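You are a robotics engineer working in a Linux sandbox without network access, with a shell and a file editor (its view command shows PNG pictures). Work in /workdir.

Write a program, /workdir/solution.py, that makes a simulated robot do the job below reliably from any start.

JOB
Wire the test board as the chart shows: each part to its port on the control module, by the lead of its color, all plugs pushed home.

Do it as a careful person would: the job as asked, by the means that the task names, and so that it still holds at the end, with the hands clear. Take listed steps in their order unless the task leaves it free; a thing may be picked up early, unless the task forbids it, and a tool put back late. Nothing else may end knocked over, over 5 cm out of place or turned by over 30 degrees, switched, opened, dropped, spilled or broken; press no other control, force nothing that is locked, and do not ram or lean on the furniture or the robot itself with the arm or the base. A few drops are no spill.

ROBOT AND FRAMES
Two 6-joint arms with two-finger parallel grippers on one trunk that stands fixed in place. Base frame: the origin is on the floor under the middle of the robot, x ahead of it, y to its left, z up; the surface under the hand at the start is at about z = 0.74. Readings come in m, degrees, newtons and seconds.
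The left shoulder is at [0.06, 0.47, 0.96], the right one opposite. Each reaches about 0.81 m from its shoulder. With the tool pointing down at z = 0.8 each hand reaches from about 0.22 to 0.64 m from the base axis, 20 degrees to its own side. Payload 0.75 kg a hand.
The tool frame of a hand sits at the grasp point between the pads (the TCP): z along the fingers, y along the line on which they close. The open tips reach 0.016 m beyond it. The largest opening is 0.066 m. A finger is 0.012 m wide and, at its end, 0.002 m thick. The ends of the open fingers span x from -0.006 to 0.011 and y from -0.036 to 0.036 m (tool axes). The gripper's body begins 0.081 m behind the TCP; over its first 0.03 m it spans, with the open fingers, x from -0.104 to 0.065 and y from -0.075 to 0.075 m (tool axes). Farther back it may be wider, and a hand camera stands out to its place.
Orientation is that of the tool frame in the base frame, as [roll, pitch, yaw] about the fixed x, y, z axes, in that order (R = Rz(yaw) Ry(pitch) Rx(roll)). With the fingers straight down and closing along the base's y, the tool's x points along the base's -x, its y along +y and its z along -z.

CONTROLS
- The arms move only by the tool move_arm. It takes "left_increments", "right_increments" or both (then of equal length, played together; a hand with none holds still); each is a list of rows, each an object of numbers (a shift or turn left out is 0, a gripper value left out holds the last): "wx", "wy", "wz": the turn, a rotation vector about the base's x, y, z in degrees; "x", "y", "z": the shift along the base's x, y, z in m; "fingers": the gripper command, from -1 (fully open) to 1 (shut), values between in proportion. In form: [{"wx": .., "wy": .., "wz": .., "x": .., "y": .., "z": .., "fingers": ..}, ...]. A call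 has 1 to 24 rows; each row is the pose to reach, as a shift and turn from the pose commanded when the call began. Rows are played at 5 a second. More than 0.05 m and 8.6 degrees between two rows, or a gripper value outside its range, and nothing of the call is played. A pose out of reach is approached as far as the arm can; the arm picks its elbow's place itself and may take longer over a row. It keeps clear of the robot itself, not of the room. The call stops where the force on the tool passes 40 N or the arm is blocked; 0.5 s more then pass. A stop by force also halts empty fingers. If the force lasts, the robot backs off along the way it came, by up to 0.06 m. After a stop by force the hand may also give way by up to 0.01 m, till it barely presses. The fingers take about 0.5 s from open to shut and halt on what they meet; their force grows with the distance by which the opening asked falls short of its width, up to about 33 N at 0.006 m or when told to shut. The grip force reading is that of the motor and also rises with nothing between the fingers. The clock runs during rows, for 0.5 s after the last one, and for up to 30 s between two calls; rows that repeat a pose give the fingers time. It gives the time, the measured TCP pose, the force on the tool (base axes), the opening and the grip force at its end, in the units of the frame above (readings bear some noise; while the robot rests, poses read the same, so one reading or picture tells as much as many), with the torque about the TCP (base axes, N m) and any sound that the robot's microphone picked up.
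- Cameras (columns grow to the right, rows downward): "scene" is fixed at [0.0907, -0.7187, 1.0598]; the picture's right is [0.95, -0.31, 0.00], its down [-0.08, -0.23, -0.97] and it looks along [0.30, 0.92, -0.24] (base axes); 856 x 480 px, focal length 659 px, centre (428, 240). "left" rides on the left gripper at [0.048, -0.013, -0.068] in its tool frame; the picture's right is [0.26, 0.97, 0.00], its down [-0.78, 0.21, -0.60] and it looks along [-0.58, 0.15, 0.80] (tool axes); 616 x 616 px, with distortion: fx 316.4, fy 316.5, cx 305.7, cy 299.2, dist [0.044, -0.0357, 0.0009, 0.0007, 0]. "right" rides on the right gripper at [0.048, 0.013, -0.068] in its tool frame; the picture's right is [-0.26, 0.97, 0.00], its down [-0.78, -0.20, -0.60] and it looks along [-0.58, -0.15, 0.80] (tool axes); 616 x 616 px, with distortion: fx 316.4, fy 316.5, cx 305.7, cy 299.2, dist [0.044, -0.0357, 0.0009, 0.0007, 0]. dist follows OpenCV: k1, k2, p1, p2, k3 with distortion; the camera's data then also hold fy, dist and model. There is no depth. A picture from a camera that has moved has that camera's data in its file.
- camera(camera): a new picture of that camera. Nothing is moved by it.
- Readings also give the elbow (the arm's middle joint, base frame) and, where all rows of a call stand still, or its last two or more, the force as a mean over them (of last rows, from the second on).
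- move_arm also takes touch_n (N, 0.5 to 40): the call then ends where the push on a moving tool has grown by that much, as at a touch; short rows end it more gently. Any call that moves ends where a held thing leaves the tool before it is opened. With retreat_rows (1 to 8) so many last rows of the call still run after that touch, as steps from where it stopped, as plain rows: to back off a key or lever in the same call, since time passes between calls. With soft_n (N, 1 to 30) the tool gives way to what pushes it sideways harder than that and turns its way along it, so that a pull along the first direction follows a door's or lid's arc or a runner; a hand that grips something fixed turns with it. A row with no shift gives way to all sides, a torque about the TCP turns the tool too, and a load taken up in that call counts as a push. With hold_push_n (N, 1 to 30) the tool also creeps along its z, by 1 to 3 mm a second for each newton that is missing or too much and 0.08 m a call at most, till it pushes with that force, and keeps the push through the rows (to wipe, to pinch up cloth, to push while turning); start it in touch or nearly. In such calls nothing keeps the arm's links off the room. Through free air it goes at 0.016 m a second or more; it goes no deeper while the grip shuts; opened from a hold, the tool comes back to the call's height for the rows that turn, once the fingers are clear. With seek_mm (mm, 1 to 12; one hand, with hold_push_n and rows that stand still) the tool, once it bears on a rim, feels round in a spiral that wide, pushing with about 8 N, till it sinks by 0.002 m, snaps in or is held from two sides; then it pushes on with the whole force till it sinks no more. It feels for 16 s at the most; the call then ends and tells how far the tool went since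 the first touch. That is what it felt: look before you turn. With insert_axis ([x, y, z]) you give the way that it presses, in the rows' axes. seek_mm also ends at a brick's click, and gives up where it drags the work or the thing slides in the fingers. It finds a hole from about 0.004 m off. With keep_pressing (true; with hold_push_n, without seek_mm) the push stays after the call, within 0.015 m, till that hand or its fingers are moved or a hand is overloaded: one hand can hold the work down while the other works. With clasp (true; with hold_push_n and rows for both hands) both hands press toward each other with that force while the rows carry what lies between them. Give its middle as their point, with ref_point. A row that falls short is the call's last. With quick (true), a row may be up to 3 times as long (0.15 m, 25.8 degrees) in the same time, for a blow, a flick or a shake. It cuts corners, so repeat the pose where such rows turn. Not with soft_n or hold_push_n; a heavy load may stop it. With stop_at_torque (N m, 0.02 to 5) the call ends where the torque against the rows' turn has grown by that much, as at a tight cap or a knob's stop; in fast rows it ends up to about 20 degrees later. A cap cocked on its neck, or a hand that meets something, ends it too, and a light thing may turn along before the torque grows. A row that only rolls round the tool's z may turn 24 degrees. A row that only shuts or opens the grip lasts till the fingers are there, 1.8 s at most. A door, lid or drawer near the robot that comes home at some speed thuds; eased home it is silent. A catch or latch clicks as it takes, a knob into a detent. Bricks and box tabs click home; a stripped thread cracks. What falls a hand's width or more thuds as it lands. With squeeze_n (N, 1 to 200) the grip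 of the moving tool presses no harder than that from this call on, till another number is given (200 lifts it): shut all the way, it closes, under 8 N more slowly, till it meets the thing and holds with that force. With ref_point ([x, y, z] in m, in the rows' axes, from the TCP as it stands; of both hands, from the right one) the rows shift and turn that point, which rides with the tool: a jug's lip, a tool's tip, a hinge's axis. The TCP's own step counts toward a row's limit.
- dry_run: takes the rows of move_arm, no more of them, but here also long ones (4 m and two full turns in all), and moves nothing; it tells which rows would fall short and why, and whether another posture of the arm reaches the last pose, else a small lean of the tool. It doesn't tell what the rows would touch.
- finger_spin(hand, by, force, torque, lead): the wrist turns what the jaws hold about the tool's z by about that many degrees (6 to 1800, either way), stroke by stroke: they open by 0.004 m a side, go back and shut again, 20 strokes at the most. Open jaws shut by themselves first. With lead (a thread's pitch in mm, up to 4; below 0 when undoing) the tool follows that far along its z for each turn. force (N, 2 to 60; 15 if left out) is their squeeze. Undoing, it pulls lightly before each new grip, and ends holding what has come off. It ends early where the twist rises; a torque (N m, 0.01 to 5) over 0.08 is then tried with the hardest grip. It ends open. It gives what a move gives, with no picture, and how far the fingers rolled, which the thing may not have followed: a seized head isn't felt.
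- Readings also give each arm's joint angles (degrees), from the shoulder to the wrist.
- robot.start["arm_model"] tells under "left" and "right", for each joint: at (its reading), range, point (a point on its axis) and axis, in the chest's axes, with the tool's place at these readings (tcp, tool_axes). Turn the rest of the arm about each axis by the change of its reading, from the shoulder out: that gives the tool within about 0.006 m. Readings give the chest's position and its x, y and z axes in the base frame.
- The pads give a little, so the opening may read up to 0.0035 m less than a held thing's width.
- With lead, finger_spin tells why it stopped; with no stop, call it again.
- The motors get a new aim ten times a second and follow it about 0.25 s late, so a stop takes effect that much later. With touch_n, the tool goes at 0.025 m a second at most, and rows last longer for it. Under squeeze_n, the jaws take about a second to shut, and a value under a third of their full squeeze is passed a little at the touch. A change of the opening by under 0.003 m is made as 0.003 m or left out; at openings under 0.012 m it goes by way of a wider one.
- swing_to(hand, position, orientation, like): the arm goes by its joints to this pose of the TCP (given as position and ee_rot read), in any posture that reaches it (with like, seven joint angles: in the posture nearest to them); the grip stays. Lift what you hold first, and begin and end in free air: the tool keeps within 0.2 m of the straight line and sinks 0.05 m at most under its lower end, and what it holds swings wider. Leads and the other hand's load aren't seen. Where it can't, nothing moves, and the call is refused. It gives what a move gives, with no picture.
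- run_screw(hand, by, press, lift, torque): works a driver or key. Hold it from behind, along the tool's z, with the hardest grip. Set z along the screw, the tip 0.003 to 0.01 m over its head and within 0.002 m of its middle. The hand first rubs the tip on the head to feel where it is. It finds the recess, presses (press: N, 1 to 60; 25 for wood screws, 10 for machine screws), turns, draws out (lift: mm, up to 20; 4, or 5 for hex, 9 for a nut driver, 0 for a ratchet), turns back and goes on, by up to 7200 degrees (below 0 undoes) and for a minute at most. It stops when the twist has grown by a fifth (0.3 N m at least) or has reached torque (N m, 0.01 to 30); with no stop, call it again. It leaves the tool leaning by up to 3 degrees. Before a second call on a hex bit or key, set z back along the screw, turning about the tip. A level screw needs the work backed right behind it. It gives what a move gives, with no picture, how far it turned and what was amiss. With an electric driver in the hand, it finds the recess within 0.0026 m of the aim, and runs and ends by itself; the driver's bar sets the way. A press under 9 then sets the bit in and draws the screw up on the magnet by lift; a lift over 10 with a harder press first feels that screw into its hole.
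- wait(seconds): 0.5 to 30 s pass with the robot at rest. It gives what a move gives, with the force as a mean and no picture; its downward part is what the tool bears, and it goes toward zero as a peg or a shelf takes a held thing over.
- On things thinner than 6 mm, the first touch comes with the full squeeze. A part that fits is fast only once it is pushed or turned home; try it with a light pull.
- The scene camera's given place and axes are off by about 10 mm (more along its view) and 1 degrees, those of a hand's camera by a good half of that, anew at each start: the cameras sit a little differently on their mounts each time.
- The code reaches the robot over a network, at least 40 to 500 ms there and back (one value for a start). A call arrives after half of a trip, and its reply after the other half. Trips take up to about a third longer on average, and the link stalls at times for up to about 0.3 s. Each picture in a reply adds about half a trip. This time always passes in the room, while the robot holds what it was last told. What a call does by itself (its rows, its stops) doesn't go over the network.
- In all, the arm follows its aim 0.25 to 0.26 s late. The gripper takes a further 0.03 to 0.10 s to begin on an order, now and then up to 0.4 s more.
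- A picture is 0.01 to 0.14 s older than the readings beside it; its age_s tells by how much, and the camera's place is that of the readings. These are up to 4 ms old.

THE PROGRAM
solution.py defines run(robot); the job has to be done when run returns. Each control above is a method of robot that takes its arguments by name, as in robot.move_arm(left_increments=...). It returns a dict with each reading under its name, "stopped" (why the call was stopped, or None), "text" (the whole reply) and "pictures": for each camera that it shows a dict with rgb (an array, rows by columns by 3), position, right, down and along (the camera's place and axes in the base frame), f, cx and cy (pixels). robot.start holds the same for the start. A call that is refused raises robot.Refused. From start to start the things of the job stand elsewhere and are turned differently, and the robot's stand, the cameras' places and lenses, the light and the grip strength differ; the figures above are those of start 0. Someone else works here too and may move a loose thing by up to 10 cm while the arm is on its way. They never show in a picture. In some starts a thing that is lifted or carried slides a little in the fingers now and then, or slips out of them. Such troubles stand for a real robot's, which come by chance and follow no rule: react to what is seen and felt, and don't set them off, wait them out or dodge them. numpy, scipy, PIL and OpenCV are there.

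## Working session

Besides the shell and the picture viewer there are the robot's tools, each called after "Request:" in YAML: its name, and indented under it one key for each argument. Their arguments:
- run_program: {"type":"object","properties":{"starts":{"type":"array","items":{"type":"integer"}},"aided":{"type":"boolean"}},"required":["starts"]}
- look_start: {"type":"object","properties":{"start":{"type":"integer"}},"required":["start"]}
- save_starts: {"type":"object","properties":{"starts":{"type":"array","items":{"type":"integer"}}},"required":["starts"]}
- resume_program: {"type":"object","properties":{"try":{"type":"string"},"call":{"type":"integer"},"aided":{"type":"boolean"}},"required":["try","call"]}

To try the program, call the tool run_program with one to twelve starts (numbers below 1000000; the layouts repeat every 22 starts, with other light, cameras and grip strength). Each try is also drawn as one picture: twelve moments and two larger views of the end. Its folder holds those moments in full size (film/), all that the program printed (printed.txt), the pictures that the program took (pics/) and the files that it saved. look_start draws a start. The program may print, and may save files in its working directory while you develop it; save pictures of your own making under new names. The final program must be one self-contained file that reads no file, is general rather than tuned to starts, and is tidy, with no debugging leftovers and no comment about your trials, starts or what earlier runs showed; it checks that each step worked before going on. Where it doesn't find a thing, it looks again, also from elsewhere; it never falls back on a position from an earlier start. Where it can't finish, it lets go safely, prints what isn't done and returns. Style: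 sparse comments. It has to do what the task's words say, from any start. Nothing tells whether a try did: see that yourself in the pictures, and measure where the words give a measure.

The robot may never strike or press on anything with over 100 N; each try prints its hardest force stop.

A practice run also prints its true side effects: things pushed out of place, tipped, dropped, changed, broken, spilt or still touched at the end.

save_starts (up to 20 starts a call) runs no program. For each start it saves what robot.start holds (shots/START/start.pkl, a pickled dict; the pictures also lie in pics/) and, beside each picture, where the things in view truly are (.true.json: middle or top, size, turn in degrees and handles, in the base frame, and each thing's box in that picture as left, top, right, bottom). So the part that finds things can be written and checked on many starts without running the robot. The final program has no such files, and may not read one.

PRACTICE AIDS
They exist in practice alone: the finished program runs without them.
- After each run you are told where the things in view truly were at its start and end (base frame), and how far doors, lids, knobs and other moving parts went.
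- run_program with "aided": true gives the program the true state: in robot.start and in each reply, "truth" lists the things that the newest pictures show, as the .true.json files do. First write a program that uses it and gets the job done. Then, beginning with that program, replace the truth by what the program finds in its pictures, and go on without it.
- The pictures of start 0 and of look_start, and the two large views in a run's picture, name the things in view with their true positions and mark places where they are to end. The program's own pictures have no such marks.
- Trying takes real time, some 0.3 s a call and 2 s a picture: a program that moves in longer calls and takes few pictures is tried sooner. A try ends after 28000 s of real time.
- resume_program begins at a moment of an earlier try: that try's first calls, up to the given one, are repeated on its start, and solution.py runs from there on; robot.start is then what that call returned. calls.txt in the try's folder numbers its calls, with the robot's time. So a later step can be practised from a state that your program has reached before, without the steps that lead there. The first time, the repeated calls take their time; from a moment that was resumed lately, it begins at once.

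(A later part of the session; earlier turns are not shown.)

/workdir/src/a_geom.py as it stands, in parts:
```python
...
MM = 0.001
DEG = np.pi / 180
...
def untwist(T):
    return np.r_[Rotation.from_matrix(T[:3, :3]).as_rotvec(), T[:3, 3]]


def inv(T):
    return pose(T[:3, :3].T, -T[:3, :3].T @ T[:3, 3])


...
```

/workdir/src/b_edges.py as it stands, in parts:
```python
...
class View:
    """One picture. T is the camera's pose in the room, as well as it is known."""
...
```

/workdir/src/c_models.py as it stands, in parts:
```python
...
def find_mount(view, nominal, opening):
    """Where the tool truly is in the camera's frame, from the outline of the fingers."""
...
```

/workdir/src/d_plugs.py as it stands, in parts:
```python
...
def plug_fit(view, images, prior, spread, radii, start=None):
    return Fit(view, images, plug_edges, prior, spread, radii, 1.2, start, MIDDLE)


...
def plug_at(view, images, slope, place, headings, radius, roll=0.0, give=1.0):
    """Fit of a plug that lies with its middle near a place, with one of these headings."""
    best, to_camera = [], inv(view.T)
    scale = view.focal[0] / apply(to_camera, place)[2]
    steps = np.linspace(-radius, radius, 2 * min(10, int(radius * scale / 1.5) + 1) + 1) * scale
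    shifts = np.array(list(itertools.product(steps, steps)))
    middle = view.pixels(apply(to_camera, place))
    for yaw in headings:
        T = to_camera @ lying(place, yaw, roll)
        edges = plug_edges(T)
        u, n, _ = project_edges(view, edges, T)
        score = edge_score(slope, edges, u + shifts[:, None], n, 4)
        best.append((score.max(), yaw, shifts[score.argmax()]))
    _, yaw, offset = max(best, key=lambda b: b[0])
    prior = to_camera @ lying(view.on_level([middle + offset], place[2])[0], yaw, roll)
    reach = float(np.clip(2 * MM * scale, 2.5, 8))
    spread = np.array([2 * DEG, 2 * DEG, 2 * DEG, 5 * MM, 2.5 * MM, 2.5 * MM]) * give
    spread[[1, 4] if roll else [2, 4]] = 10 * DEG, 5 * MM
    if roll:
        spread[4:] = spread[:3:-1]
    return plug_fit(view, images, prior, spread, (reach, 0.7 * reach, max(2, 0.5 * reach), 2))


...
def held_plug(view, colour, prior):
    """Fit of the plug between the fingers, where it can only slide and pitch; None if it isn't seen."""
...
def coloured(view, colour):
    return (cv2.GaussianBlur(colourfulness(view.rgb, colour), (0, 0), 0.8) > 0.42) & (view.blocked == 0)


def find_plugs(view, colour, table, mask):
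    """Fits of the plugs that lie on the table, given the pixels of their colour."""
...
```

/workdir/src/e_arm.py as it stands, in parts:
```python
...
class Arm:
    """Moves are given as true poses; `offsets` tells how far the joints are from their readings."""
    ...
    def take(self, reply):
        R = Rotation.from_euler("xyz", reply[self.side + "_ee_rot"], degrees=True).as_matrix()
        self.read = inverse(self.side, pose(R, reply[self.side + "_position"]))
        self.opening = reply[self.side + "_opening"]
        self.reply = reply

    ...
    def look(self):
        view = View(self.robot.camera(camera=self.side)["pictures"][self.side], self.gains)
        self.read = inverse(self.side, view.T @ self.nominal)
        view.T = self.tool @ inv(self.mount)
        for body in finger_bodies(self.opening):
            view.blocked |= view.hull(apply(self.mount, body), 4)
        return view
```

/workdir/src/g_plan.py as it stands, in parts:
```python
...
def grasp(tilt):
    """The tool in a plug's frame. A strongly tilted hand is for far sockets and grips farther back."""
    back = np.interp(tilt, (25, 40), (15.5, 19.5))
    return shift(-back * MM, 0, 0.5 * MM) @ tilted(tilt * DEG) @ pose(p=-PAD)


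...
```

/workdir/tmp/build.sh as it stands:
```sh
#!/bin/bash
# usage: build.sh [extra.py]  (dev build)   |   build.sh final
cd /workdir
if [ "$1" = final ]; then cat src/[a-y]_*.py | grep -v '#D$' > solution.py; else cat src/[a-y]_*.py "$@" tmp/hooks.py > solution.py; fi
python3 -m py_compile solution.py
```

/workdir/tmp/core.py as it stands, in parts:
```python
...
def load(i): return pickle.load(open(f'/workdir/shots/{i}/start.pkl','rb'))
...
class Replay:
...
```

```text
(0.55, 0.07) inlet valve {('l', 10): 7.5, ('l', 15): 7.8, ('l', 20): 8.0, ('l', 25): 7.8, ('l', 30): 7.5, ('l', 35): 7.2, ('l', 40): 7.0} [0. 0. 0.] 19.5
(0.55, 0.07) port 1 {('l', 10): 6.9, ('l', 15): 7.8, ('l', 20): 8.0, ('l', 25): 7.8, ('l', 30): 7.5, ('l', 35): 7.2, ('l', 40): 7.0} [0. 0. 0.] 13.1
(0.55, 0.07) port 2 {('l', 15): 5.3, ('l', 20): 8.0, ('l', 25): 7.8, ('l', 30): 7.5, ('l', 35): 7.2, ('l', 40): 7.0} [0. 0. 0.] 8.1
(0.55, 0.07) port 3 {('l', 30): 5.4, ('l', 35): 6.5, ('l', 40): 7.0} [0. 0. 0.] 8.0
(0.55, 0.07) port 4 {('l', 40): 0.7} [0. 0. 0.] 1.7
(0.55, 0.07) port 5 {('r', 40): -3.3} [4.   0.14 4.  ] 1.9
(0.55, 0.07) door switch {('r', 30): 6.2, ('r', 35): 7.2, ('r', 40): 7.0} [0. 0. 0.] 8.0
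(0.55, 0.07) wash motor {('r', 10): 6.5, ('r', 15): 7.8, ('r', 20): 8.0, ('r', 25): 7.8, ('r', 30): 7.5, ('r', 35): 7.2, ('r', 40): 7.0} [0. 0. 0.] 12.0
(0.55, 0.07) sensor {('r', 10): 7.5, ('r', 15): 7.8, ('r', 20): 8.0, ('r', 25): 7.8, ('r', 30): 7.5, ('r', 35): 7.2, ('r', 40): 7.0} [0. 0. 0.] 18.6
(0.55, 0.12) heater {('l', 10): 7.5, ('l', 15): 7.8, ('l', 20): 8.0, ('l', 25): 7.8} [0. 0. 0.] 17.8
(0.55, 0.12) inlet valve {('l', 10): 7.5, ('l', 15): 7.8, ('l', 20): 8.0, ('l', 25): 7.8, ('l', 30): 7.5, ('l', 35): 7.2, ('l', 40): 7.0} [0. 0. 0.] 23.2
(0.55, 0.12) port 1 {('l', 10): 6.9, ('l', 15): 7.8, ('l', 20): 8.0, ('l', 25): 7.8, ('l', 30): 7.5, ('l', 35): 7.2, ('l', 40): 7.0} [0. 0. 0.] 18.2
(0.55, 0.12) port 2 {('l', 10): 6.9, ('l', 15): 7.8, ('l', 20): 8.0, ('l', 25): 7.8, ('l', 30): 7.5, ('l', 35): 7.2, ('l', 40): 7.0} [0. 0. 0.] 14.2
(0.55, 0.12) port 3 {('l', 15): 6.8, ('l', 20): 8.0, ('l', 25): 7.8, ('l', 30): 7.5, ('l', 35): 7.2, ('l', 40): 7.0} [0. 0. 0.] 9.5
(0.55, 0.12) port 4 {('l', 25): 5.4, ('l', 30): 7.0, ('l', 35): 7.2, ('l', 40): 7.0} [0. 0. 0.] 8.7
(0.55, 0.12) port 5 {('l', 40): 2.5} [0. 0. 0.] 3.5
(0.55, 0.12) door switch {('r', 40): -0.2} [1.   0.01 1.  ] 1.8
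(0.55, 0.12) wash motor {('r', 20): 5.1, ('r', 25): 6.9, ('r', 30): 7.5, ('r', 35): 7.2, ('r', 40): 7.0} [0. 0. 0.] 8.9
(0.55, 0.12) sensor {('r', 10): 7.5, ('r', 15): 7.8, ('r', 20): 8.0, ('r', 25): 7.8, ('r', 30): 7.5, ('r', 35): 7.2, ('r', 40): 7.0} [0. 0. 0.] 13.7
(0.55, 0.17) heater {('l', 10): 7.5, ('l', 15): 7.8, ('l', 20): 8.0, ('l', 25): 7.6} [0. 0. 0.] 15.5
(0.55, 0.17) inlet valve {('l', 10): 7.5, ('l', 15): 7.8, ('l', 20): 8.0, ('l', 25): 7.8, ('l', 30): 6.8, ('l', 40): 4.8} [0. 0. 0.] 19.7
(0.55, 0.17) port 1 {('l', 10): 6.9, ('l', 15): 7.8, ('l', 20): 8.0, ('l', 25): 7.8, ('l', 30): 7.5, ('l', 35): 7.2, ('l', 40): 7.0} [0. 0. 0.] 22.2
(0.55, 0.17) port 2 {('l', 10): 6.9, ('l', 15): 7.8, ('l', 20): 8.0, ('l', 25): 7.8, ('l', 30): 7.5, ('l', 35): 7.2, ('l', 40): 7.0} [0. 0. 0.] 19.0
(0.55, 0.17) port 3 {('l', 10): 6.9, ('l', 15): 7.8, ('l', 20): 8.0, ('l', 25): 7.8, ('l', 30): 7.5, ('l', 35): 7.2, ('l', 40): 7.0} [0. 0. 0.] 15.3
(0.55, 0.17) port 4 {('l', 10): 5.1, ('l', 15): 7.8, ('l', 20): 8.0, ('l', 25): 7.8, ('l', 30): 7.5, ('l', 35): 7.2, ('l', 40): 7.0} [0. 0. 0.] 10.8
(0.55, 0.17) port 5 {('l', 20): 5.1, ('l', 25): 6.9, ('l', 30): 7.5, ('l', 35): 7.2, ('l', 40): 7.0} [0. 0. 0.] 8.9
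(0.55, 0.17) door switch {('l', 40): -0.2} [-1.    0.01 -1.  ] 1.8
(0.55, 0.17) wash motor {('r', 40): 2.5} [0. 0. 0.] 3.5
(0.55, 0.17) sensor {('r', 20): 7.4, ('r', 25): 7.8, ('r', 30): 7.5, ('r', 35): 7.2, ('r', 40): 7.0} [0. 0. 0.] 9.3
(0.5, 0.02) heater {('l', 10): 7.5, ('l', 15): 7.8, ('l', 20): 8.0, ('l', 25): 7.8, ('l', 30): 7.5, ('l', 35): 7.2, ('l', 40): 7.0} [0. 0. 0.] 20.6
(0.5, 0.02) inlet valve {('l', 10): 7.5, ('l', 15): 7.8, ('l', 20): 8.0, ('l', 25): 7.8, ('l', 30): 7.5, ('l', 35): 7.2, ('l', 40): 7.0} [0. 0. 0.] 21.1
(0.5, 0.02) port 1 {('l', 10): 6.9, ('l', 15): 7.8, ('l', 20): 8.0, ('l', 25): 7.8, ('l', 30): 7.5, ('l', 35): 7.2, ('l', 40): 7.0} [0. 0. 0.] 13.8
(0.5, 0.02) port 2 {('l', 15): 5.6, ('l', 20): 8.0, ('l', 25): 7.8, ('l', 30): 7.5, ('l', 35): 7.2, ('l', 40): 7.0} [0. 0. 0.] 8.0
(0.5, 0.02) port 3 {('l', 35): 4.7, ('l', 40): 5.0} [0. 0. 0.] 6.0
(0.5, 0.02) port 4 {('r', 35): 4.7, ('r', 40): 5.0} [0. 0. 0.] 6.0
(0.5, 0.02) port 5 {('r', 15): 5.6, ('r', 20): 8.0, ('r', 25): 7.8, ('r', 30): 7.5, ('r', 35): 7.2, ('r', 40): 7.0} [0. 0. 0.] 8.0
(0.5, 0.02) door switch {('r', 10): 7.5, ('r', 15): 7.8, ('r', 20): 8.0, ('r', 25): 7.8, ('r', 30): 7.5, ('r', 35): 7.2, ('r', 40): 7.0} [0. 0. 0.] 16.8
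(0.5, 0.02) wash motor {('r', 10): 7.5, ('r', 15): 7.8, ('r', 20): 8.0, ('r', 25): 7.8, ('r', 30): 7.5, ('r', 35): 7.2, ('r', 40): 7.0} [0. 0. 0.] 23.5
(0.5, 0.02) sensor {('r', 10): 7.5, ('r', 15): 7.8, ('r', 20): 8.0, ('r', 25): 7.8, ('r', 30): 7.5, ('r', 35): 7.2, ('r', 40): 7.0} [0. 0. 0.] 19.7
(0.5, 0.17) heater {('l', 10): 7.5, ('l', 15): 7.8, ('l', 20): 8.0} [0. 0. 0.] 9.9
(0.5, 0.17) inlet valve {('l', 10): 7.5, ('l', 15): 7.8, ('l', 20): 8.0, ('l', 25): 7.8, ('l', 30): 4.5, ('l', 35): 4.4, ('l', 40): 7.0} [0. 0. 0.] 14.7
(0.5, 0.17) port 1 {('l', 10): 6.9, ('l', 15): 7.8, ('l', 20): 8.0, ('l', 25): 7.8, ('l', 30): 7.5, ('l', 35): 7.2, ('l', 40): 7.0} [0. 0. 0.] 20.1
(0.5, 0.17) port 2 {('l', 10): 6.9, ('l', 15): 7.8, ('l', 20): 8.0, ('l', 25): 7.8, ('l', 30): 7.5, ('l', 35): 7.2, ('l', 40): 7.0} [0. 0. 0.] 24.0
(0.5, 0.17) port 3 {('l', 10): 6.9, ('l', 15): 7.8, ('l', 20): 8.0, ('l', 25): 7.8, ('l', 30): 7.5, ('l', 35): 7.2, ('l', 40): 7.0} [0. 0. 0.] 21.6
(0.5, 0.17) port 4 {('l', 10): 6.9, ('l', 15): 7.8, ('l', 20): 8.0, ('l', 25): 7.8, ('l', 30): 7.5, ('l', 35): 7.2, ('l', 40): 7.0} [0. 0. 0.] 17.4
(0.5, 0.17) port 5 {('l', 10): 6.9, ('l', 15): 7.8, ('l', 20): 8.0, ('l', 25): 7.8, ('l', 30): 7.5, ('l', 35): 7.2, ('l', 40): 7.0} [0. 0. 0.] 12.4
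(0.5, 0.17) door switch {('l', 30): 4.8, ('l', 35): 5.6, ('l', 40): 5.8} [0. 0. 0.] 6.8
(0.5, 0.17) wash motor {('r', 25): 6.1, ('r', 30): 7.3, ('r', 35): 7.2, ('r', 40): 7.0} [0. 0. 0.] 7.8
(0.5, 0.17) sensor {('r', 10): 7.5, ('r', 15): 7.8, ('r', 20): 8.0, ('r', 25): 7.8, ('r', 30): 7.5, ('r', 35): 7.2, ('r', 40): 7.0} [0. 0. 0.] 14.4
```

```bash
cd /workdir; python3 - <<'E'
p='/workdir/src/d_plugs.py'; s=open(p).read()
old=s[s.index("    spread = np.array([2 * DEG, 2 * DEG, 2 * DEG"):s.index("    return plug_fit(view, images, prior, spread, (reach")]
new='''    spread = np.array([2 * give * DEG, 2 * give * DEG, 10 * DEG, 5 * MM, 5 * MM, min(5, 2.5 * give) * MM])
    spread = spread[[0, 2, 1, 3, 5, 4]] if abs(roll) > 45 * DEG else spread
'''
s=s.replace(old,new); open(p,'w').write(s)
E
tmp/build.sh
cat > tmp/a.py <<'E'
exec(open('tmp/core.py').read())
# smoke test of the perception on run 009 pictures
L=pickle.load(open('runs/009_start0/log.pkl','rb')); P=[(k['camera'],e['pic'],L[i-1][2]) for i,(n,k,e) in enumerate(L) if n=='camera']
U=np.array([57.3]*3+[1e3]*3)
R=Replay(0); x,M,G=pickle.load(open('tmp/keep.pkl','rb'))[0]
arms=[Arm(R,'left'),Arm(R,'right')]
for k,a in enumerate(arms): a.mount=find_mount(View(R.start['pictures'][a.side]),a.nominal,a.opening).T; a.offsets=x[6*k:6*k+6]; a.gains=G[a.side]
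def view(i):
    c,p,m=P[i]; a=arms[c=='right']; a.take(m); p=dict(p); p['rgb']=cv2.imdecode(p['png'],1); R.pic=p; return a,a.look()
table=x[14]-.038
for i,c in ((6,'green'),(17,'green'),(18,'green'),(19,'green'),(17,'yellow'),(17,'white')):
    a,v=view(i); t=time.time(); f=find_plugs(v,c,table,coloured(v,c)); print(i,c,[(round(g.share,2),untwist(v.T@g.T)*U) for g in f],round(time.time()-t,1))
for i,c,t in ((9,'green',22),(10,'green',22),(12,'green',22),(13,'green',22),(31,'red',12),(34,'red',12),(42,'blue',15),(45,'blue',15),(46,'blue',15)):
    a,v=view(i); t0=time.time(); f=held_plug(v,c,a.mount@inv(grasp(t))); print(i,f and (round(f.share,2),untwist(grasp(t)@inv(a.mount)@f.T)*U),round(time.time()-t0,1))
E
python3 tmp/a.py
```

```text
6 green [(0.94, array([ -1.43,  -1.56,  95.51, 372.15, 329.07, 741.94]))] 0.2
17 green [(0.94, array([ 71.28, -67.37, -66.66, 410.11, -98.27, 744.23]))] 0.3
18 green [(1.0, array([ 70.1 , -66.59, -67.49, 414.11, -96.59, 745.63]))] 0.5
19 green [(0.88, array([ 70.82, -66.36, -67.  , 414.92, -96.79, 746.65]))] 0.5
17 yellow [(0.98, array([  -0.72,   -0.11,  -88.43,  205.27, -182.77,  744.78]))] 0.2
17 white [] 8.3
9 (0.67, array([-0.02, -0.33, -0.16,  0.93,  0.13,  1.36])) 0.2
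10 (0.81, array([-0.04, -0.19,  0.19,  0.65,  0.14,  1.59])) 0.2
12 (0.79, array([-0.05, -0.2 ,  0.18,  0.64,  0.14,  1.59])) 0.2
13 (0.6, array([ 0.11, -6.54, -0.28,  0.07, -0.21,  4.38])) 0.2
31 (0.69, array([ 0.06,  0.72,  0.22, -1.13,  0.11,  2.23])) 0.2
34 (0.73, array([-0.03, -0.14,  0.36, -1.08,  0.22,  2.17])) 0.2
42 (0.66, array([ 0.15, -0.17,  0.02,  0.61,  0.02,  1.95])) 0.2
45 (0.63, array([ 0.05, -0.03,  0.26,  0.69,  0.13,  1.77])) 0.2
46 (0.63, array([ 0.07, -0.53,  0.01,  0.61,  0.01,  2.31])) 0.2
```

Request:
run_program:
  starts: [0,8]
  aided: true

```text
start 0: the program ran to its end; ended at 1192 s after 597 calls; force stops 10, the hardest at 50 N; side effects: none; picture: runs/010_start0/film.png
truly, at the start (base frame, m): yellow lead middle [0.215, 0.031, 0.743]; yellow plug middle [0.212, 0.237, 0.748], turned 1.0 degrees; yellow plug middle [0.217, -0.175, 0.748], turned -179.0 degrees; red lead middle [0.318, 0.19, 0.743]; red plug middle [0.332, 0.396, 0.748], turned -3.0 degrees; red plug middle [0.308, -0.015, 0.748], turned 176.0 degrees; white lead middle [0.384, 0.036, 0.743]; white plug middle [0.42, 0.238, 0.748], turned -19.0 degrees; white plug middle [0.388, -0.168, 0.748], turned -176.0 degrees; blue lead middle [0.349, 0.033, 0.743]; blue plug middle [0.373, 0.237, 0.748], turned 0.0 degrees; blue plug middle [0.33, -0.172, 0.748], turned 179.0 degrees; green lead middle [0.407, 0.114, 0.743]; green plug middle [0.386, 0.319, 0.748], turned 6.0 degrees; green plug middle [0.428, -0.091, 0.748], turned -174.0 degrees; thumb nut middle [0.51, 0.591, 0.864], turned -90.0 degrees
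truly, at the end (base frame, m): yellow lead middle [0.215, 0.031, 0.743]; yellow plug middle [0.212, 0.237, 0.748], turned 1.0 degrees; yellow plug middle [0.217, -0.175, 0.748], turned -179.0 degrees; red lead middle [0.395, 0.236, 0.765]; red plug middle [0.491, 0.345, 0.78], turned -90.0 degrees; red plug middle [0.491, 0.12, 0.78], turned -90.0 degrees; white lead middle [0.4, -0.036, 0.76]; white plug middle [0.49, 0.08, 0.779], turned -89.0 degrees; white plug middle [0.491, -0.155, 0.78], turned -90.0 degrees; blue lead middle [0.382, 0.236, 0.76]; blue plug middle [0.491, 0.265, 0.78], turned -91.0 degrees; blue plug middle [0.491, 0.2, 0.78], turned -90.0 degrees; green lead middle [0.406, 0.026, 0.759]; green plug middle [0.491, 0.16, 0.78], turned -89.0 degrees; green plug middle [0.491, -0.09, 0.78], turned -90.0 degrees; thumb nut middle [0.51, 0.591, 0.864], turned -90.0 degrees
Not done: yellow to door switch, yellow to port 5
FAILED green port 2 the fingers did not get down to the plug ; FAILED green port 2 the fingers did not get down to the plug ; FAILED green port 2 the fingers did not get down to the plug ; FAILED green port 2 the fingers did not get down to the plug ; FAILED green port 2 the fingers did not get down to the plug ; FAILED red port 3 the fingers did not get down to the plug ; FAILED yellow door switch the fingers did not get down to the plug ; FAILED yellow door switch the fingers did not get down to the plug ; FAILED yellow door switch the fingers did not get down to the plug ; FAILED yellow doo

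start 8: the program ran to its end; ended at 1263 s after 758 calls; force stops 24, the hardest at 53 N; side effects: none; picture: runs/010_start8/film.png
truly, at the start (base frame, m): yellow lead middle [0.277, 0.068, 0.743]; yellow plug middle [0.262, 0.274, 0.748], turned 4.0 degrees; yellow plug middle [0.292, -0.137, 0.748], turned -176.0 degrees; red lead middle [0.404, 0.159, 0.743]; red plug middle [0.412, 0.364, 0.748], turned -2.0 degrees; red plug middle [0.396, -0.047, 0.748], turned 178.0 degrees; white lead middle [0.361, 0.021, 0.743]; white plug middle [0.37, 0.226, 0.748], turned -2.0 degrees; white plug middle [0.352, -0.185, 0.748], turned 178.0 degrees; blue lead middle [0.492, 0.1, 0.743]; blue plug middle [0.494, 0.306, 0.748], turned 0.0 degrees; blue plug middle [0.491, -0.106, 0.748], turned 180.0 degrees; green lead middle [0.462, -0.001, 0.743]; green plug middle [0.458, 0.205, 0.748], turned 1.0 degrees; green plug middle [0.467, -0.207, 0.748], turned -179.0 degrees; scaled impeller middle [0.545, 0.45, 0.752], turned -70.0 degrees
truly, at the end (base frame, m): yellow lead middle [0.432, -0.045, 0.76]; yellow plug middle [0.541, -0.01, 0.78], turned -90.0 degrees; yellow plug middle [0.541, -0.075, 0.78], turned -90.0 degrees; red lead middle [0.449, 0.186, 0.757]; red plug middle [0.541, 0.295, 0.78], turned -90.0 degrees; red plug middle [0.541, 0.07, 0.78], turned -89.0 degrees; white lead middle [0.449, -0.096, 0.759]; white plug middle [0.54, 0.03, 0.78], turned -90.0 degrees; white plug middle [0.541, -0.205, 0.78], turned -90.0 degrees; blue lead middle [0.449, 0.149, 0.757]; blue plug middle [0.541, 0.215, 0.78], turned -89.0 degrees; blue plug middle [0.54, 0.149, 0.78], turned -87.0 degrees; green lead middle [0.462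, -0.003, 0.756]; green plug middle [0.541, 0.11, 0.779], turned -89.0 degrees; green plug middle [0.541, -0.14, 0.78], turned -91.0 degrees; thumb nut middle [0.56, 0.541, 0.864], turned -90.0 degrees
All ten plugs are home.
FAILED blue port 1 the plug did not go in ; FAILED green port 2 the plug did not go in ; FAILED green port 2 the fingers did not close on the plug alone ; FAILED green port 2 the fingers did not close on the plug alone ; FAILED green port 2 the fingers did not close on the plug alone ; FAILED green port 2 the fingers did not close on the plug alone ; FAILED green port 2 the fingers did not close on the plug alone ; FAILED green port 2 the fingers did not close on the plug alone ; FAILED green port 2 the fingers did not close on the plug alone ; FAILED green port 2 the fingers did not close on
```

```bash
cd /workdir
cut -c1-260 runs/010_start0/trace.txt | grep -v "^      \[call [0-9]* pic" | head -230
```

```text
mount left 0.85 [ 0.3 -0.   0.1  5.1  0.6 -1. ]
mount right 1.0 [ 0.2  0.2 -0.4 -0.3  3.9  2.4]
board [489.1 122.8 774.4   0.2] [ 0.4  0.5 -0.  -1.   2.5 -4.   0.3 -0.7  1.1  3.  -1.3  3.1]
  ('left', 0.3, 0.3) red ['(318 392 744 | r-0 p-0 h88)']
  ('left', 0.3, 0.3) blue ['(361 233 743 | r-1 p-0 h90)']
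  ('left', 0.3, 0.3) yellow []
  ('left', 0.3, 0.3) green ['(374 316 742 | r-2 p-1 h96)']
  ('left', 0.3, 0.3) white ['(406 234 744 | r-0 p-1 h71)']
  ('left', 0.43, 0.3) red []
  ('left', 0.43, 0.3) blue []
  ('left', 0.43, 0.3) yellow []
  ('left', 0.43, 0.3) green ['(374 315 743 | r0 p-2 h96)']
  ('left', 0.43, 0.3) white ['(407 233 744 | r-0 p0 h71)']
  ('right', 0.3, -0.1) red ['(297 -7 744 | r0 p0 h-93)']
  ('right', 0.3, -0.1) blue ['(320 -166 743 | r0 p-1 h-90)']
  ('right', 0.3, -0.1) yellow ['(205 -170 745 | r-0 p-1 h-89)']
  ('right', 0.3, -0.1) green ['(417 -83 743 | r1 p-1 h-84)']
  ('right', 0.3, -0.1) white ['(378 -162 744 | r-1 p-0 h-86)']
  ('right', 0.42, -0.14) yellow []
  ('left', 0.36, 0.12) yellow []
  ('right', 0.34, -0.02) yellow ['(209 -170 744 | r-0 p-1 h-88)']
  ('left', 0.36, 0.44) yellow []
  ('right', 0.36, -0.27) yellow []
  ('left', 0.23, 0.15) yellow ['(203 236 742 | r1 p-1 h92)']
  ('right', 0.42, -0.14) green ['(420 -81 743 | r-0 p0 h-84)']
 take green (420 -81 743 | r-0 p0 h-84) right 10 True
  refit 0.98 True (423 -81 742 | r0 p0 h-84) [ 2.7  0.4 -0.7]
  refit 0.95 True (423 -81 742 | r-0 p0 h-84) [ 0.4 -0.3  0.1]
   miss [ 0.9 -2.4 -1.3]
  grip 0.0167
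  in hand (0.86, [(66, 81), (21, 21), (13, 14)], array([-0.1,  0.2, -0.5, -2.6, -0.2,  2. ]))
  suits [-12.9   0.   -1.5] 7.8
  in hand (0.8, [(67, 81), (21, 21), (5, 14)], array([ 0. ,  0.6, -0.2, -0.3,  0.1,  0.1]))
  board (98, 0.81, (18, 28)) plug [  0.2   0.9   0.  -37.    0.9   3.7]
  suits [-12.6  -0.1  -1.8] 8.0
  in hand (0.88, [(69, 81), (21, 21), (11, 13)], array([ 0. ,  0.1, -0.2, -0.1, -0.1,  0. ]))
  board (112, 0.81, (13, 26)) plug [  0.2   0.    0.3 -26.7   1.8  -0.1]
  in hand (0.82, [(69, 81), (21, 21), (5, 14)], array([ 0.1, -0.3,  0. ,  0.2,  0. , -0.2]))
  board (147, 0.91, (20, 20)) plug [  0.2  -0.3  -0.2 -18.6  -1.   -0.2]
   miss [-1.5  0.3 -0.8] q2 60.5
      [call 58] the right tool went since the first touch: [0.0102, -0.001, 0.0001] | heard: snap | stopped in row 3 (right hand): the force on the tool passed its limit at 40 N (the readings are from after the stop); the commanded pose is now the me
  check wash motor True (0.9, 92, array([-0.4, -0.1,  0.5,  0.7,  0.4, -0.3]))
SEATED green wash motor 92 132
  ('left', 0.43, 0.3) green ['(391 253 745 | r89 p1 h88)']
 take green (391 253 745 | r89 p1 h88) left 20 True
  refit 0.86 True (392 255 742 | r1 p-1 h87) [ 1.3  2.3 -2.9]
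  refit 0.84 True (392 255 743 | r0 p-0 h87) [ 0.3 -0.5  0.8]
   miss [ 2.3  1.2 11.8]
      [call 70] stopped in row 3 (left hand): the force on the tool passed its limit at 50 N (the readings are from after the stop); the commanded pose is now the mea
   miss [ 2.9 -0.1 12.1]
FAILED green port 2 the fingers did not get down to the plug
  ('left', 0.43, 0.3) green ['(391 252 745 | r89 p1 h90)']
 take green (391 252 745 | r89 p1 h90) left 20 True
  refit 0.95 True (393 254 742 | r0 p-1 h88) [ 1.9  2.1 -2. ]
  refit 0.88 True (393 253 743 | r0 p-0 h88) [ 0.1 -0.3  0.2]
   miss [ 3.1  0.2 11.4]
      [call 80] stopped in row 3 (left hand): the force on the tool passed its limit at 42 N (the readings are from after the stop); the commanded pose is now the mea
   miss [ 3.9 -0.6 12. ]
FAILED green port 2 the fingers did not get down to the plug
  ('left', 0.43, 0.3) green ['(391 251 742 | r2 p1 h88)']
 take green (391 251 742 | r2 p1 h88) left 15 True
  refit 0.95 True (393 253 742 | r0 p-1 h88) [1.8 2.  0.6]
  refit 0.92 True (393 253 743 | r0 p-0 h88) [-0.3 -0.   0.3]
   miss [ 3.1 -1.3 11. ]
      [call 90] stopped in row 3 (left hand): the force on the tool passed its limit at 40 N (the readings are from after the stop); the commanded pose is now the mea
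   miss [ 3.7 -2.  11.5]
FAILED green port 2 the fingers did not get down to the plug
  ('left', 0.43, 0.3) green ['(392 251 745 | r89 p1 h89)']
 take green (392 251 745 | r89 p1 h89) left 15 True
  refit 0.96 True (393 253 742 | r0 p-1 h88) [ 1.9  1.7 -2.2]
  refit 0.92 True (393 253 743 | r0 p-0 h88) [-0.1 -0.1  0.3]
   miss [ 2.8  0.4 10.8]
      [call 100] stopped in row 3 (left hand): the force on the tool passed its limit at 46 N (the readings are from after the stop); the commanded pose is now the mea
   miss [ 3.4  0.  11.2]
FAILED green port 2 the fingers did not get down to the plug
  ('left', 0.43, 0.3) green ['(392 251 742 | r2 p0 h88)']
 take green (392 251 742 | r2 p0 h88) left 25 True
  refit 0.89 True (394 253 742 | r-0 p-0 h88) [1.8 2.2 0. ]
  refit 0.88 True (394 253 743 | r0 p0 h88) [ 0.1 -0.3  0.5]
   miss [0.1 1.7 8.1]
      [call 110] stopped in row 3 (left hand): the force on the tool passed its limit at 40 N (the readings are from after the stop); the commanded pose is now the mea
   miss [2.3 0.1 8.1]
FAILED green port 2 the fingers did not get down to the plug
  ('left', 0.43, 0.3) green ['(392 251 742 | r2 p0 h88)']
 take green (392 251 742 | r2 p0 h88) left 25 True
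  refit 0.89 True (394 253 742 | r-0 p-0 h88) [2.1 2.1 0. ]
  refit 0.89 True (394 252 743 | r-0 p-0 h88) [-0.3 -0.3  0.5]
   miss [ 1.2 -0.   6.2]
   miss [ 2.3 -0.2  6.1]
  grip 0.0169
  in hand (0.81, [(64, 80), (17, 21), (9, 10)], array([ 0.1, -0. , -0.4,  2.1,  0. , -4. ]))
  suits [-17.6  -0.1   4.5] 8.0
  in hand (0.79, [(58, 80), (21, 21), (10, 11)], array([-0. , -0.6,  0.2, -0. ,  0.1, -0. ]))
  board (147, 0.84, (14, 23)) plug [ -0.2  -0.4   0.6 -37.4  -0.1  -1.4]
  suits [-17.6  -0.2   4.7] 8.0
  in hand (0.77, [(56, 79), (21, 21), (9, 11)], array([ 0. , -0.6,  0. ,  0.3,  0.1, -0. ]))
  board (180, 0.87, (17, 17)) plug [ -0.1  -0.4  -0.4 -25.6  -3.4   3.1]
  in hand (0.79, [(58, 79), (21, 21), (9, 11)], array([ 0. ,  0.4,  0.1, -0. ,  0.1, -0.1]))
  board (167, 0.8, (13, 13)) plug [ -0.1   0.5   0.1 -19.4   0.2   0.3]
   miss [-0.5  1.3 -0.3] q2 44.6
      [call 131] the left tool went since the first touch: [0.0098, 0.0007, 0.0011] | heard: snap | stopped in row 3 (left hand): it sank and bears again, or is held from two sides; the commanded pose is now the measured one
  check port 2 True (0.97, 99, array([ 0.2,  0.8, -0.2,  0.5,  0.2, -0.4]))
SEATED green port 2 277 137
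  ('right', 0.42, -0.14) white ['(382 -163 744 | r-0 p-1 h-84)']
 take white (382 -163 744 | r-0 p-1 h-84) right 20 True
  refit 0.93 True (384 -163 743 | r1 p0 h-84) [ 2.4 -0.3 -1.1]
  refit 0.87 True (385 -163 743 | r1 p1 h-84) [ 0.6 -0.1  0.4]
   miss [-0.7 -1.9 -1.7]
  grip 0.0167
  in hand (0.8, [(62, 80), (21, 21), (7, 11)], array([-0.1, -1.8, -0.1, -1.2,  0.1,  2.6]))
  suits [-14.4  -0.2  -1.6] 8.0
  in hand (0.84, [(71, 80), (21, 21), (2, 11)], array([-0.1,  0.4, -0.2, -0.3,  0.1,  0.2]))
  board (82, 0.95, (30, 30)) plug [  0.8   0.3   0.1 -35.1   0.9   1.7]
  suits [-14.   -0.3  -1.9] 8.0
  in hand (0.8, [(68, 80), (21, 21), (1, 11)], array([-0.1,  0.1, -0.1, -0. , -0.1,  0. ]))
  board (88, 0.92, (25, 30)) plug [ -0.4   0.2   0.2 -26.7  -0.1  -0.5]
  in hand (0.74, [(60, 80), (21, 21), (2, 11)], array([-0.1,  0. , -0.1, -0. , -0. ,  0. ]))
  board (85, 0.93, (19, 19)) plug [ -0.7   0.3  -0.5 -19.8  -1.1  -0.9]
   miss [ 1.6  1.3 -0. ] q2 49.5
      [call 153] the right tool went since the first touch: [0.0107, -0.0014, 0.0011] | heard: snap | stopped in row 3 (right hand): the force on the tool passed its limit at 40 N (the readings are from after the stop); the commanded pose is now the me
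  check sensor True (0.83, 85, array([-0.2,  2.4,  0. , -0.1,  0.3, -0.1]))
SEATED white sensor 281 322
  ('left', 0.43, 0.3) white ['(402 167 743 | r-1 p-0 h71)']
 take white (402 167 743 | r-1 p-0 h71) left 20 True
  refit 0.92 True (403 168 743 | r0 p0 h71) [ 0.8  1.5 -1. ]
  refit 0.86 True (402 169 742 | r0 p0 h71) [-0.3  0.3 -0.4]
   miss [-0.3  2.5  1.1]
  grip 0.0167
  in hand (0.48, [(34, 80), (21, 21), (0, 13)], array([ 0.1, -5.7, -0.1, -2.8, -0. ,  0.9]))
  suits [-12.6  -0.    0.8] 6.1
  in hand (0.75, [(53, 80), (21, 21), (11, 12)], array([-0.1,  5.2,  0.4, -0.1,  0.2, -3. ]))
  board (132, 0.82, (20, 30)) plug [ -0.7   5.5  -0.  -36.4  -1.4   0.4]
  suits [-12.9  -0.1   2.6] 8.0
  in hand (0.75, [(53, 80), (21, 21), (11, 12)], array([-0.1,  0.1,  0.2,  0.1,  0.1, -0.1]))
  board (98, 0.8, (14, 22)) plug [ -0.5   0.1  -0.2 -26.1   2.4  -1.3]
  in hand (0.73, [(51, 80), (21, 21), (11, 12)], array([-0.1, -0.1, -0. ,  0. , -0. ,  0. ]))
  board (125, 0.87, (12, 12)) plug [ -0.1  -0.5   0.1 -17.5  -2.9   2.4]
   miss [-0.9 -0.7  0.2] q2 56.1
      [call 175] the left tool went since the first touch: [0.0023, 0.0004, 0.0003] | stopped in row 3 (left hand): the force on the tool passed its limit at 40 N (the readings are from after the stop); the commanded pose is now the mea
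  in hand (0.65, [(43, 80), (21, 21), (10, 13)], array([-0.2, -0.5,  0.5, -0.3,  0.1, -0. ]))
  board (106, 0.77, (0, 0)) plug [ 2.9  3.3  1.1 -8.  -0.3 -0.2]
      [call 178] heard: snap | stopped in row 7 (left hand): the force on the tool passed its limit at 40 N (the readings are from after the stop); the commanded pose is now the mea
  check port 4 True (0.89, 91, array([-0.2, -1.1,  0.5, -1. , -0.1, -0.2]))
SEATED white port 4 371 326
  ('left', 0.43, 0.3) blue ['(366 234 751 | r79 p4 h93)']
 take blue (366 234 751 | r79 p4 h93) left 20 True
  refit 0.85 True (366 235 743 | r1 p-0 h91) [ 0.6  0.3 -6.9]
  refit 0.74 True (366 234 743 | r1 p0 h90) [ 0.3 -0.2  0.1]
   miss [ 2.6 -1.2 -0.3]
  grip 0.0169
  in hand (0.66, [(53, 80), (21, 21), (0, 11)], array([ 0.1,  1.3, -0.5,  1.9, -0.1, -0.5]))
  suits [-17.4  -0.    0.6] 8.0
  in hand (0.7, [(56, 79), (21, 21), (1, 11)], array([ 0.1, -3.1, -0.3,  0.5, -0.1,  1.1]))
  board (89, 0.77, (17, 25)) plug [  0.1  -3.   -0.7 -33.9  -0.5   0.7]
  suits [-17.9  -0.    0.4] 8.0
  in hand (0.65, [(51, 80), (21, 21), (1, 11)], array([ 0. , -0.1, -0.1,  0. , -0.1,  0.1]))
  board (109, 0.82, (27, 30)) plug [  0.   -0.3   0.2 -25.7  -1.7   1.3]
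  in hand (0.71, [(50, 80), (21, 21), (9, 12)], array([ 0. , -0.6, -0.2, -0. , -0.1,  0.4]))
  board (105, 0.82, (12, 12)) plug [  0.   -0.8  -0.3 -19.6   0.6   0.2]
   miss [ 0.3 -1.4  1.2] q2 37.9
   miss [-0.2  0.3 -1. ] q2 38.0
      [call 200] the left tool went since the first touch: [0.001, -0.0007, -0.0025]
      [call 201] stopped in row 1 (left hand): the force on the tool changed by as much as was asked; the commanded pose now lies on the row's line, as far along as th
  in hand (0.62, [(42, 81), (21, 21), (9, 14)], array([-0.1, -6.4, -0.2, -0.6, -0.2,  2.5]))
  board (98, 0.72, (13, 13)) plug [ 0.1 -3.2 -2.2 -9.6  0.1 -6.7]
  suits [-17.4   0.2  -0.4] 8.0
  in hand (0.72, [(58, 80), (21, 21), (3, 13)], array([-0. ,  2.1,  0.4, -0.3,  0.2, -0.9]))
  board (65, 0.73, (18, 23)) plug [ -0.1   2.6   0.5 -37.6   0.4  -1.5]
  suits [-17.1   0.1  -0.1] 8.0
  in hand (0.72, [(58, 80), (21, 21), (3, 13)], array([-0.1,  0.4,  0.1, -0.1,  0. , -0.1]))
  board (99, 0.83, (24, 24)) plug [  0.5   0.3   0.5 -24.4  -0.1   1. ]
  in hand (0.6, [(40, 81), (21, 21), (9, 14)], array([ 0.1, -2.6, -0.3,  0.3, -0.1,  1. ]))
  board (91, 0.77, (18, 18)) plug [  0.   -2.7  -0.8 -19.9  -1.9   1. ]
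   miss [ 0.1 -0.2 -0.9] q2 39.9
      [call 211] the left tool went since the first touch: [0.0006, -0.0033, -0.0025]
      [call 212] stopped in row 1 (left hand): the force on the tool changed by as much as was asked; the commanded pose now lies on the row's line, as far along as th
  in hand (0.68, [(56, 81), (21, 21), (1, 13)], array([-0.1,  0.9,  0.3, -0.8,  0.1, -0.3]))
  board (100, 0.75, (18, 22)) plug [  0.2   3.6  -1.7 -10.1  -5.2  -6.5]
  spot (427 268 744 | r0 p0 h-1) 0
   miss [-1.3  0.3  0.5]
   miss [-2.6 -0.3 -3.6]
   miss [ 3.8 -0.9  3.6]
  grip 0.0169
  in hand (0.67, [(47, 80), (21, 21), (7, 11)], array([-0.1,  1.8, -0.4,  7.7, -0.1, -6.7]))
  in hand (0.64, [(50, 80), (21, 21), (1, 11)], array([ 0. , -2.4, -0.3, -0.1, -0.1,  1.3]))
  board (84, 0.84, (20, 20)) plug [  0.4  -2.2  -0.2 -38.6   1.8  -0.1]
  suits [-23.1  -0.    6.1] 8.0
  suits [-23.1  -0.    6.1] 8.0
  spot (427 268 744 | r0 p0 h0) 0
   miss [ 0.9  0.6 -0.1]
   miss [-2.2  2.8 -2.3]
   miss [1.4 0.  0.7]
  grip 0.0169
  in hand (0.58, [(38, 80), (20, 21), (7, 11)], array([-0.1, -1. ,  0.5,  6.9,  0. , -1.5]))
  in hand (0.64, [(49, 80), (21, 21), (2, 11)], array([-0.1, -1.4,  0.4,  0.2,  0.2,  0.5]))
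  board (62, 0.7, (14, 21)) plug [  0.2  -1.5   0.6 -39.    2.5  -2.5]
  suits [-22.5   0.1   2.4] 8.0
  in hand (0.67, [(53, 80), (21, 21), (1, 11)], array([-0. , -0.2,  0.2, -0. ,  0.1,  0.1]))
  board (110, 0.9, (29, 29)) plug [  0.2   0.3   0.6 -23.5  -1.8   0.3]
  in hand (0.73, [(52, 80), (21, 21), (9, 11)], array([ 0. , -0.1,  0. , -0. , -0. ,  0.1]))
  board (106, 0.88, (17, 17)) plug [  0.2  -0.1   0.2 -19.5  -0.9   0.2]
   miss [1.  0.  1.1] q2 36.7
      [call 244] the left tool went since the first touch: [0.009, -0.0001, 0.0003] | heard: snap | stopped in row 3 (left hand): it sank and bears again, or is held from two sides; the commanded pose is now the measured one
  check inlet valve True (0.64, 65, array([-0.1, -0.3,  0.2, -0. , -0. , -0.3]))
SEATED blue inlet valve 508 326
  ('left', 0.3, 0.3) blue []
  ('left', 0.43, 0.3) blue []
  ('right', 0.3, -0.1) blue ['(326 -46 744 | r1 p-0 h-86)']
 take blue (326 -46 744 | r1 p-0 h-86) left 20 True
  refit 0.98 True (329 -44 740 | r-1 p1 h-86) [ 2.5  2.3 -4.4]
  refit 0.9 True (329 -44 740 | r-1 p1 h-86) [ 0.2 -0.3  0.3]
   miss [0.2 0.3 1.2]
  grip 0.0167
  in hand (0.73, [(51, 80), (21, 21), (10, 12)], array([-0.1,  1.2, -0.2, -0.4,  0. , -6.2]))
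  suits [-15.3  -0.1   6.4] 8.0
  spot (415 -17 744 | r0 p0 h-86) 0
   miss [ 1.6 -2.2  4. ]
   miss [-2.6  0.4 -1. ]
   miss [-0.7  0.1 -1.8]
  grip 0.0167
  in hand (0.69, [(46, 80), (21, 21), (9, 9)], array([-0.1,  2.8, -0.3,  9.4,  0. , -2.2]))
  in hand (0.72, [(49, 80), (21, 21), (9, 9)], array([-0.1,  0.6, -0.1, -0.7, -0.1,  0.3]))
  board (103, 0.82, (12, 19)) plug [ -0.2   0.5   0.1 -39.3   1.9   0.3]
  suits [-24.3  -0.1   1. ] 8.0
  suits [-24.3  -0.1   1. ] 8.0
  spot (427 208 744 | r0 p0 h0) 0
   miss [1.5 0.7 0.6]
   miss [ 0.7  0.1 -0.6]
  grip 0.0171
  in hand None
```

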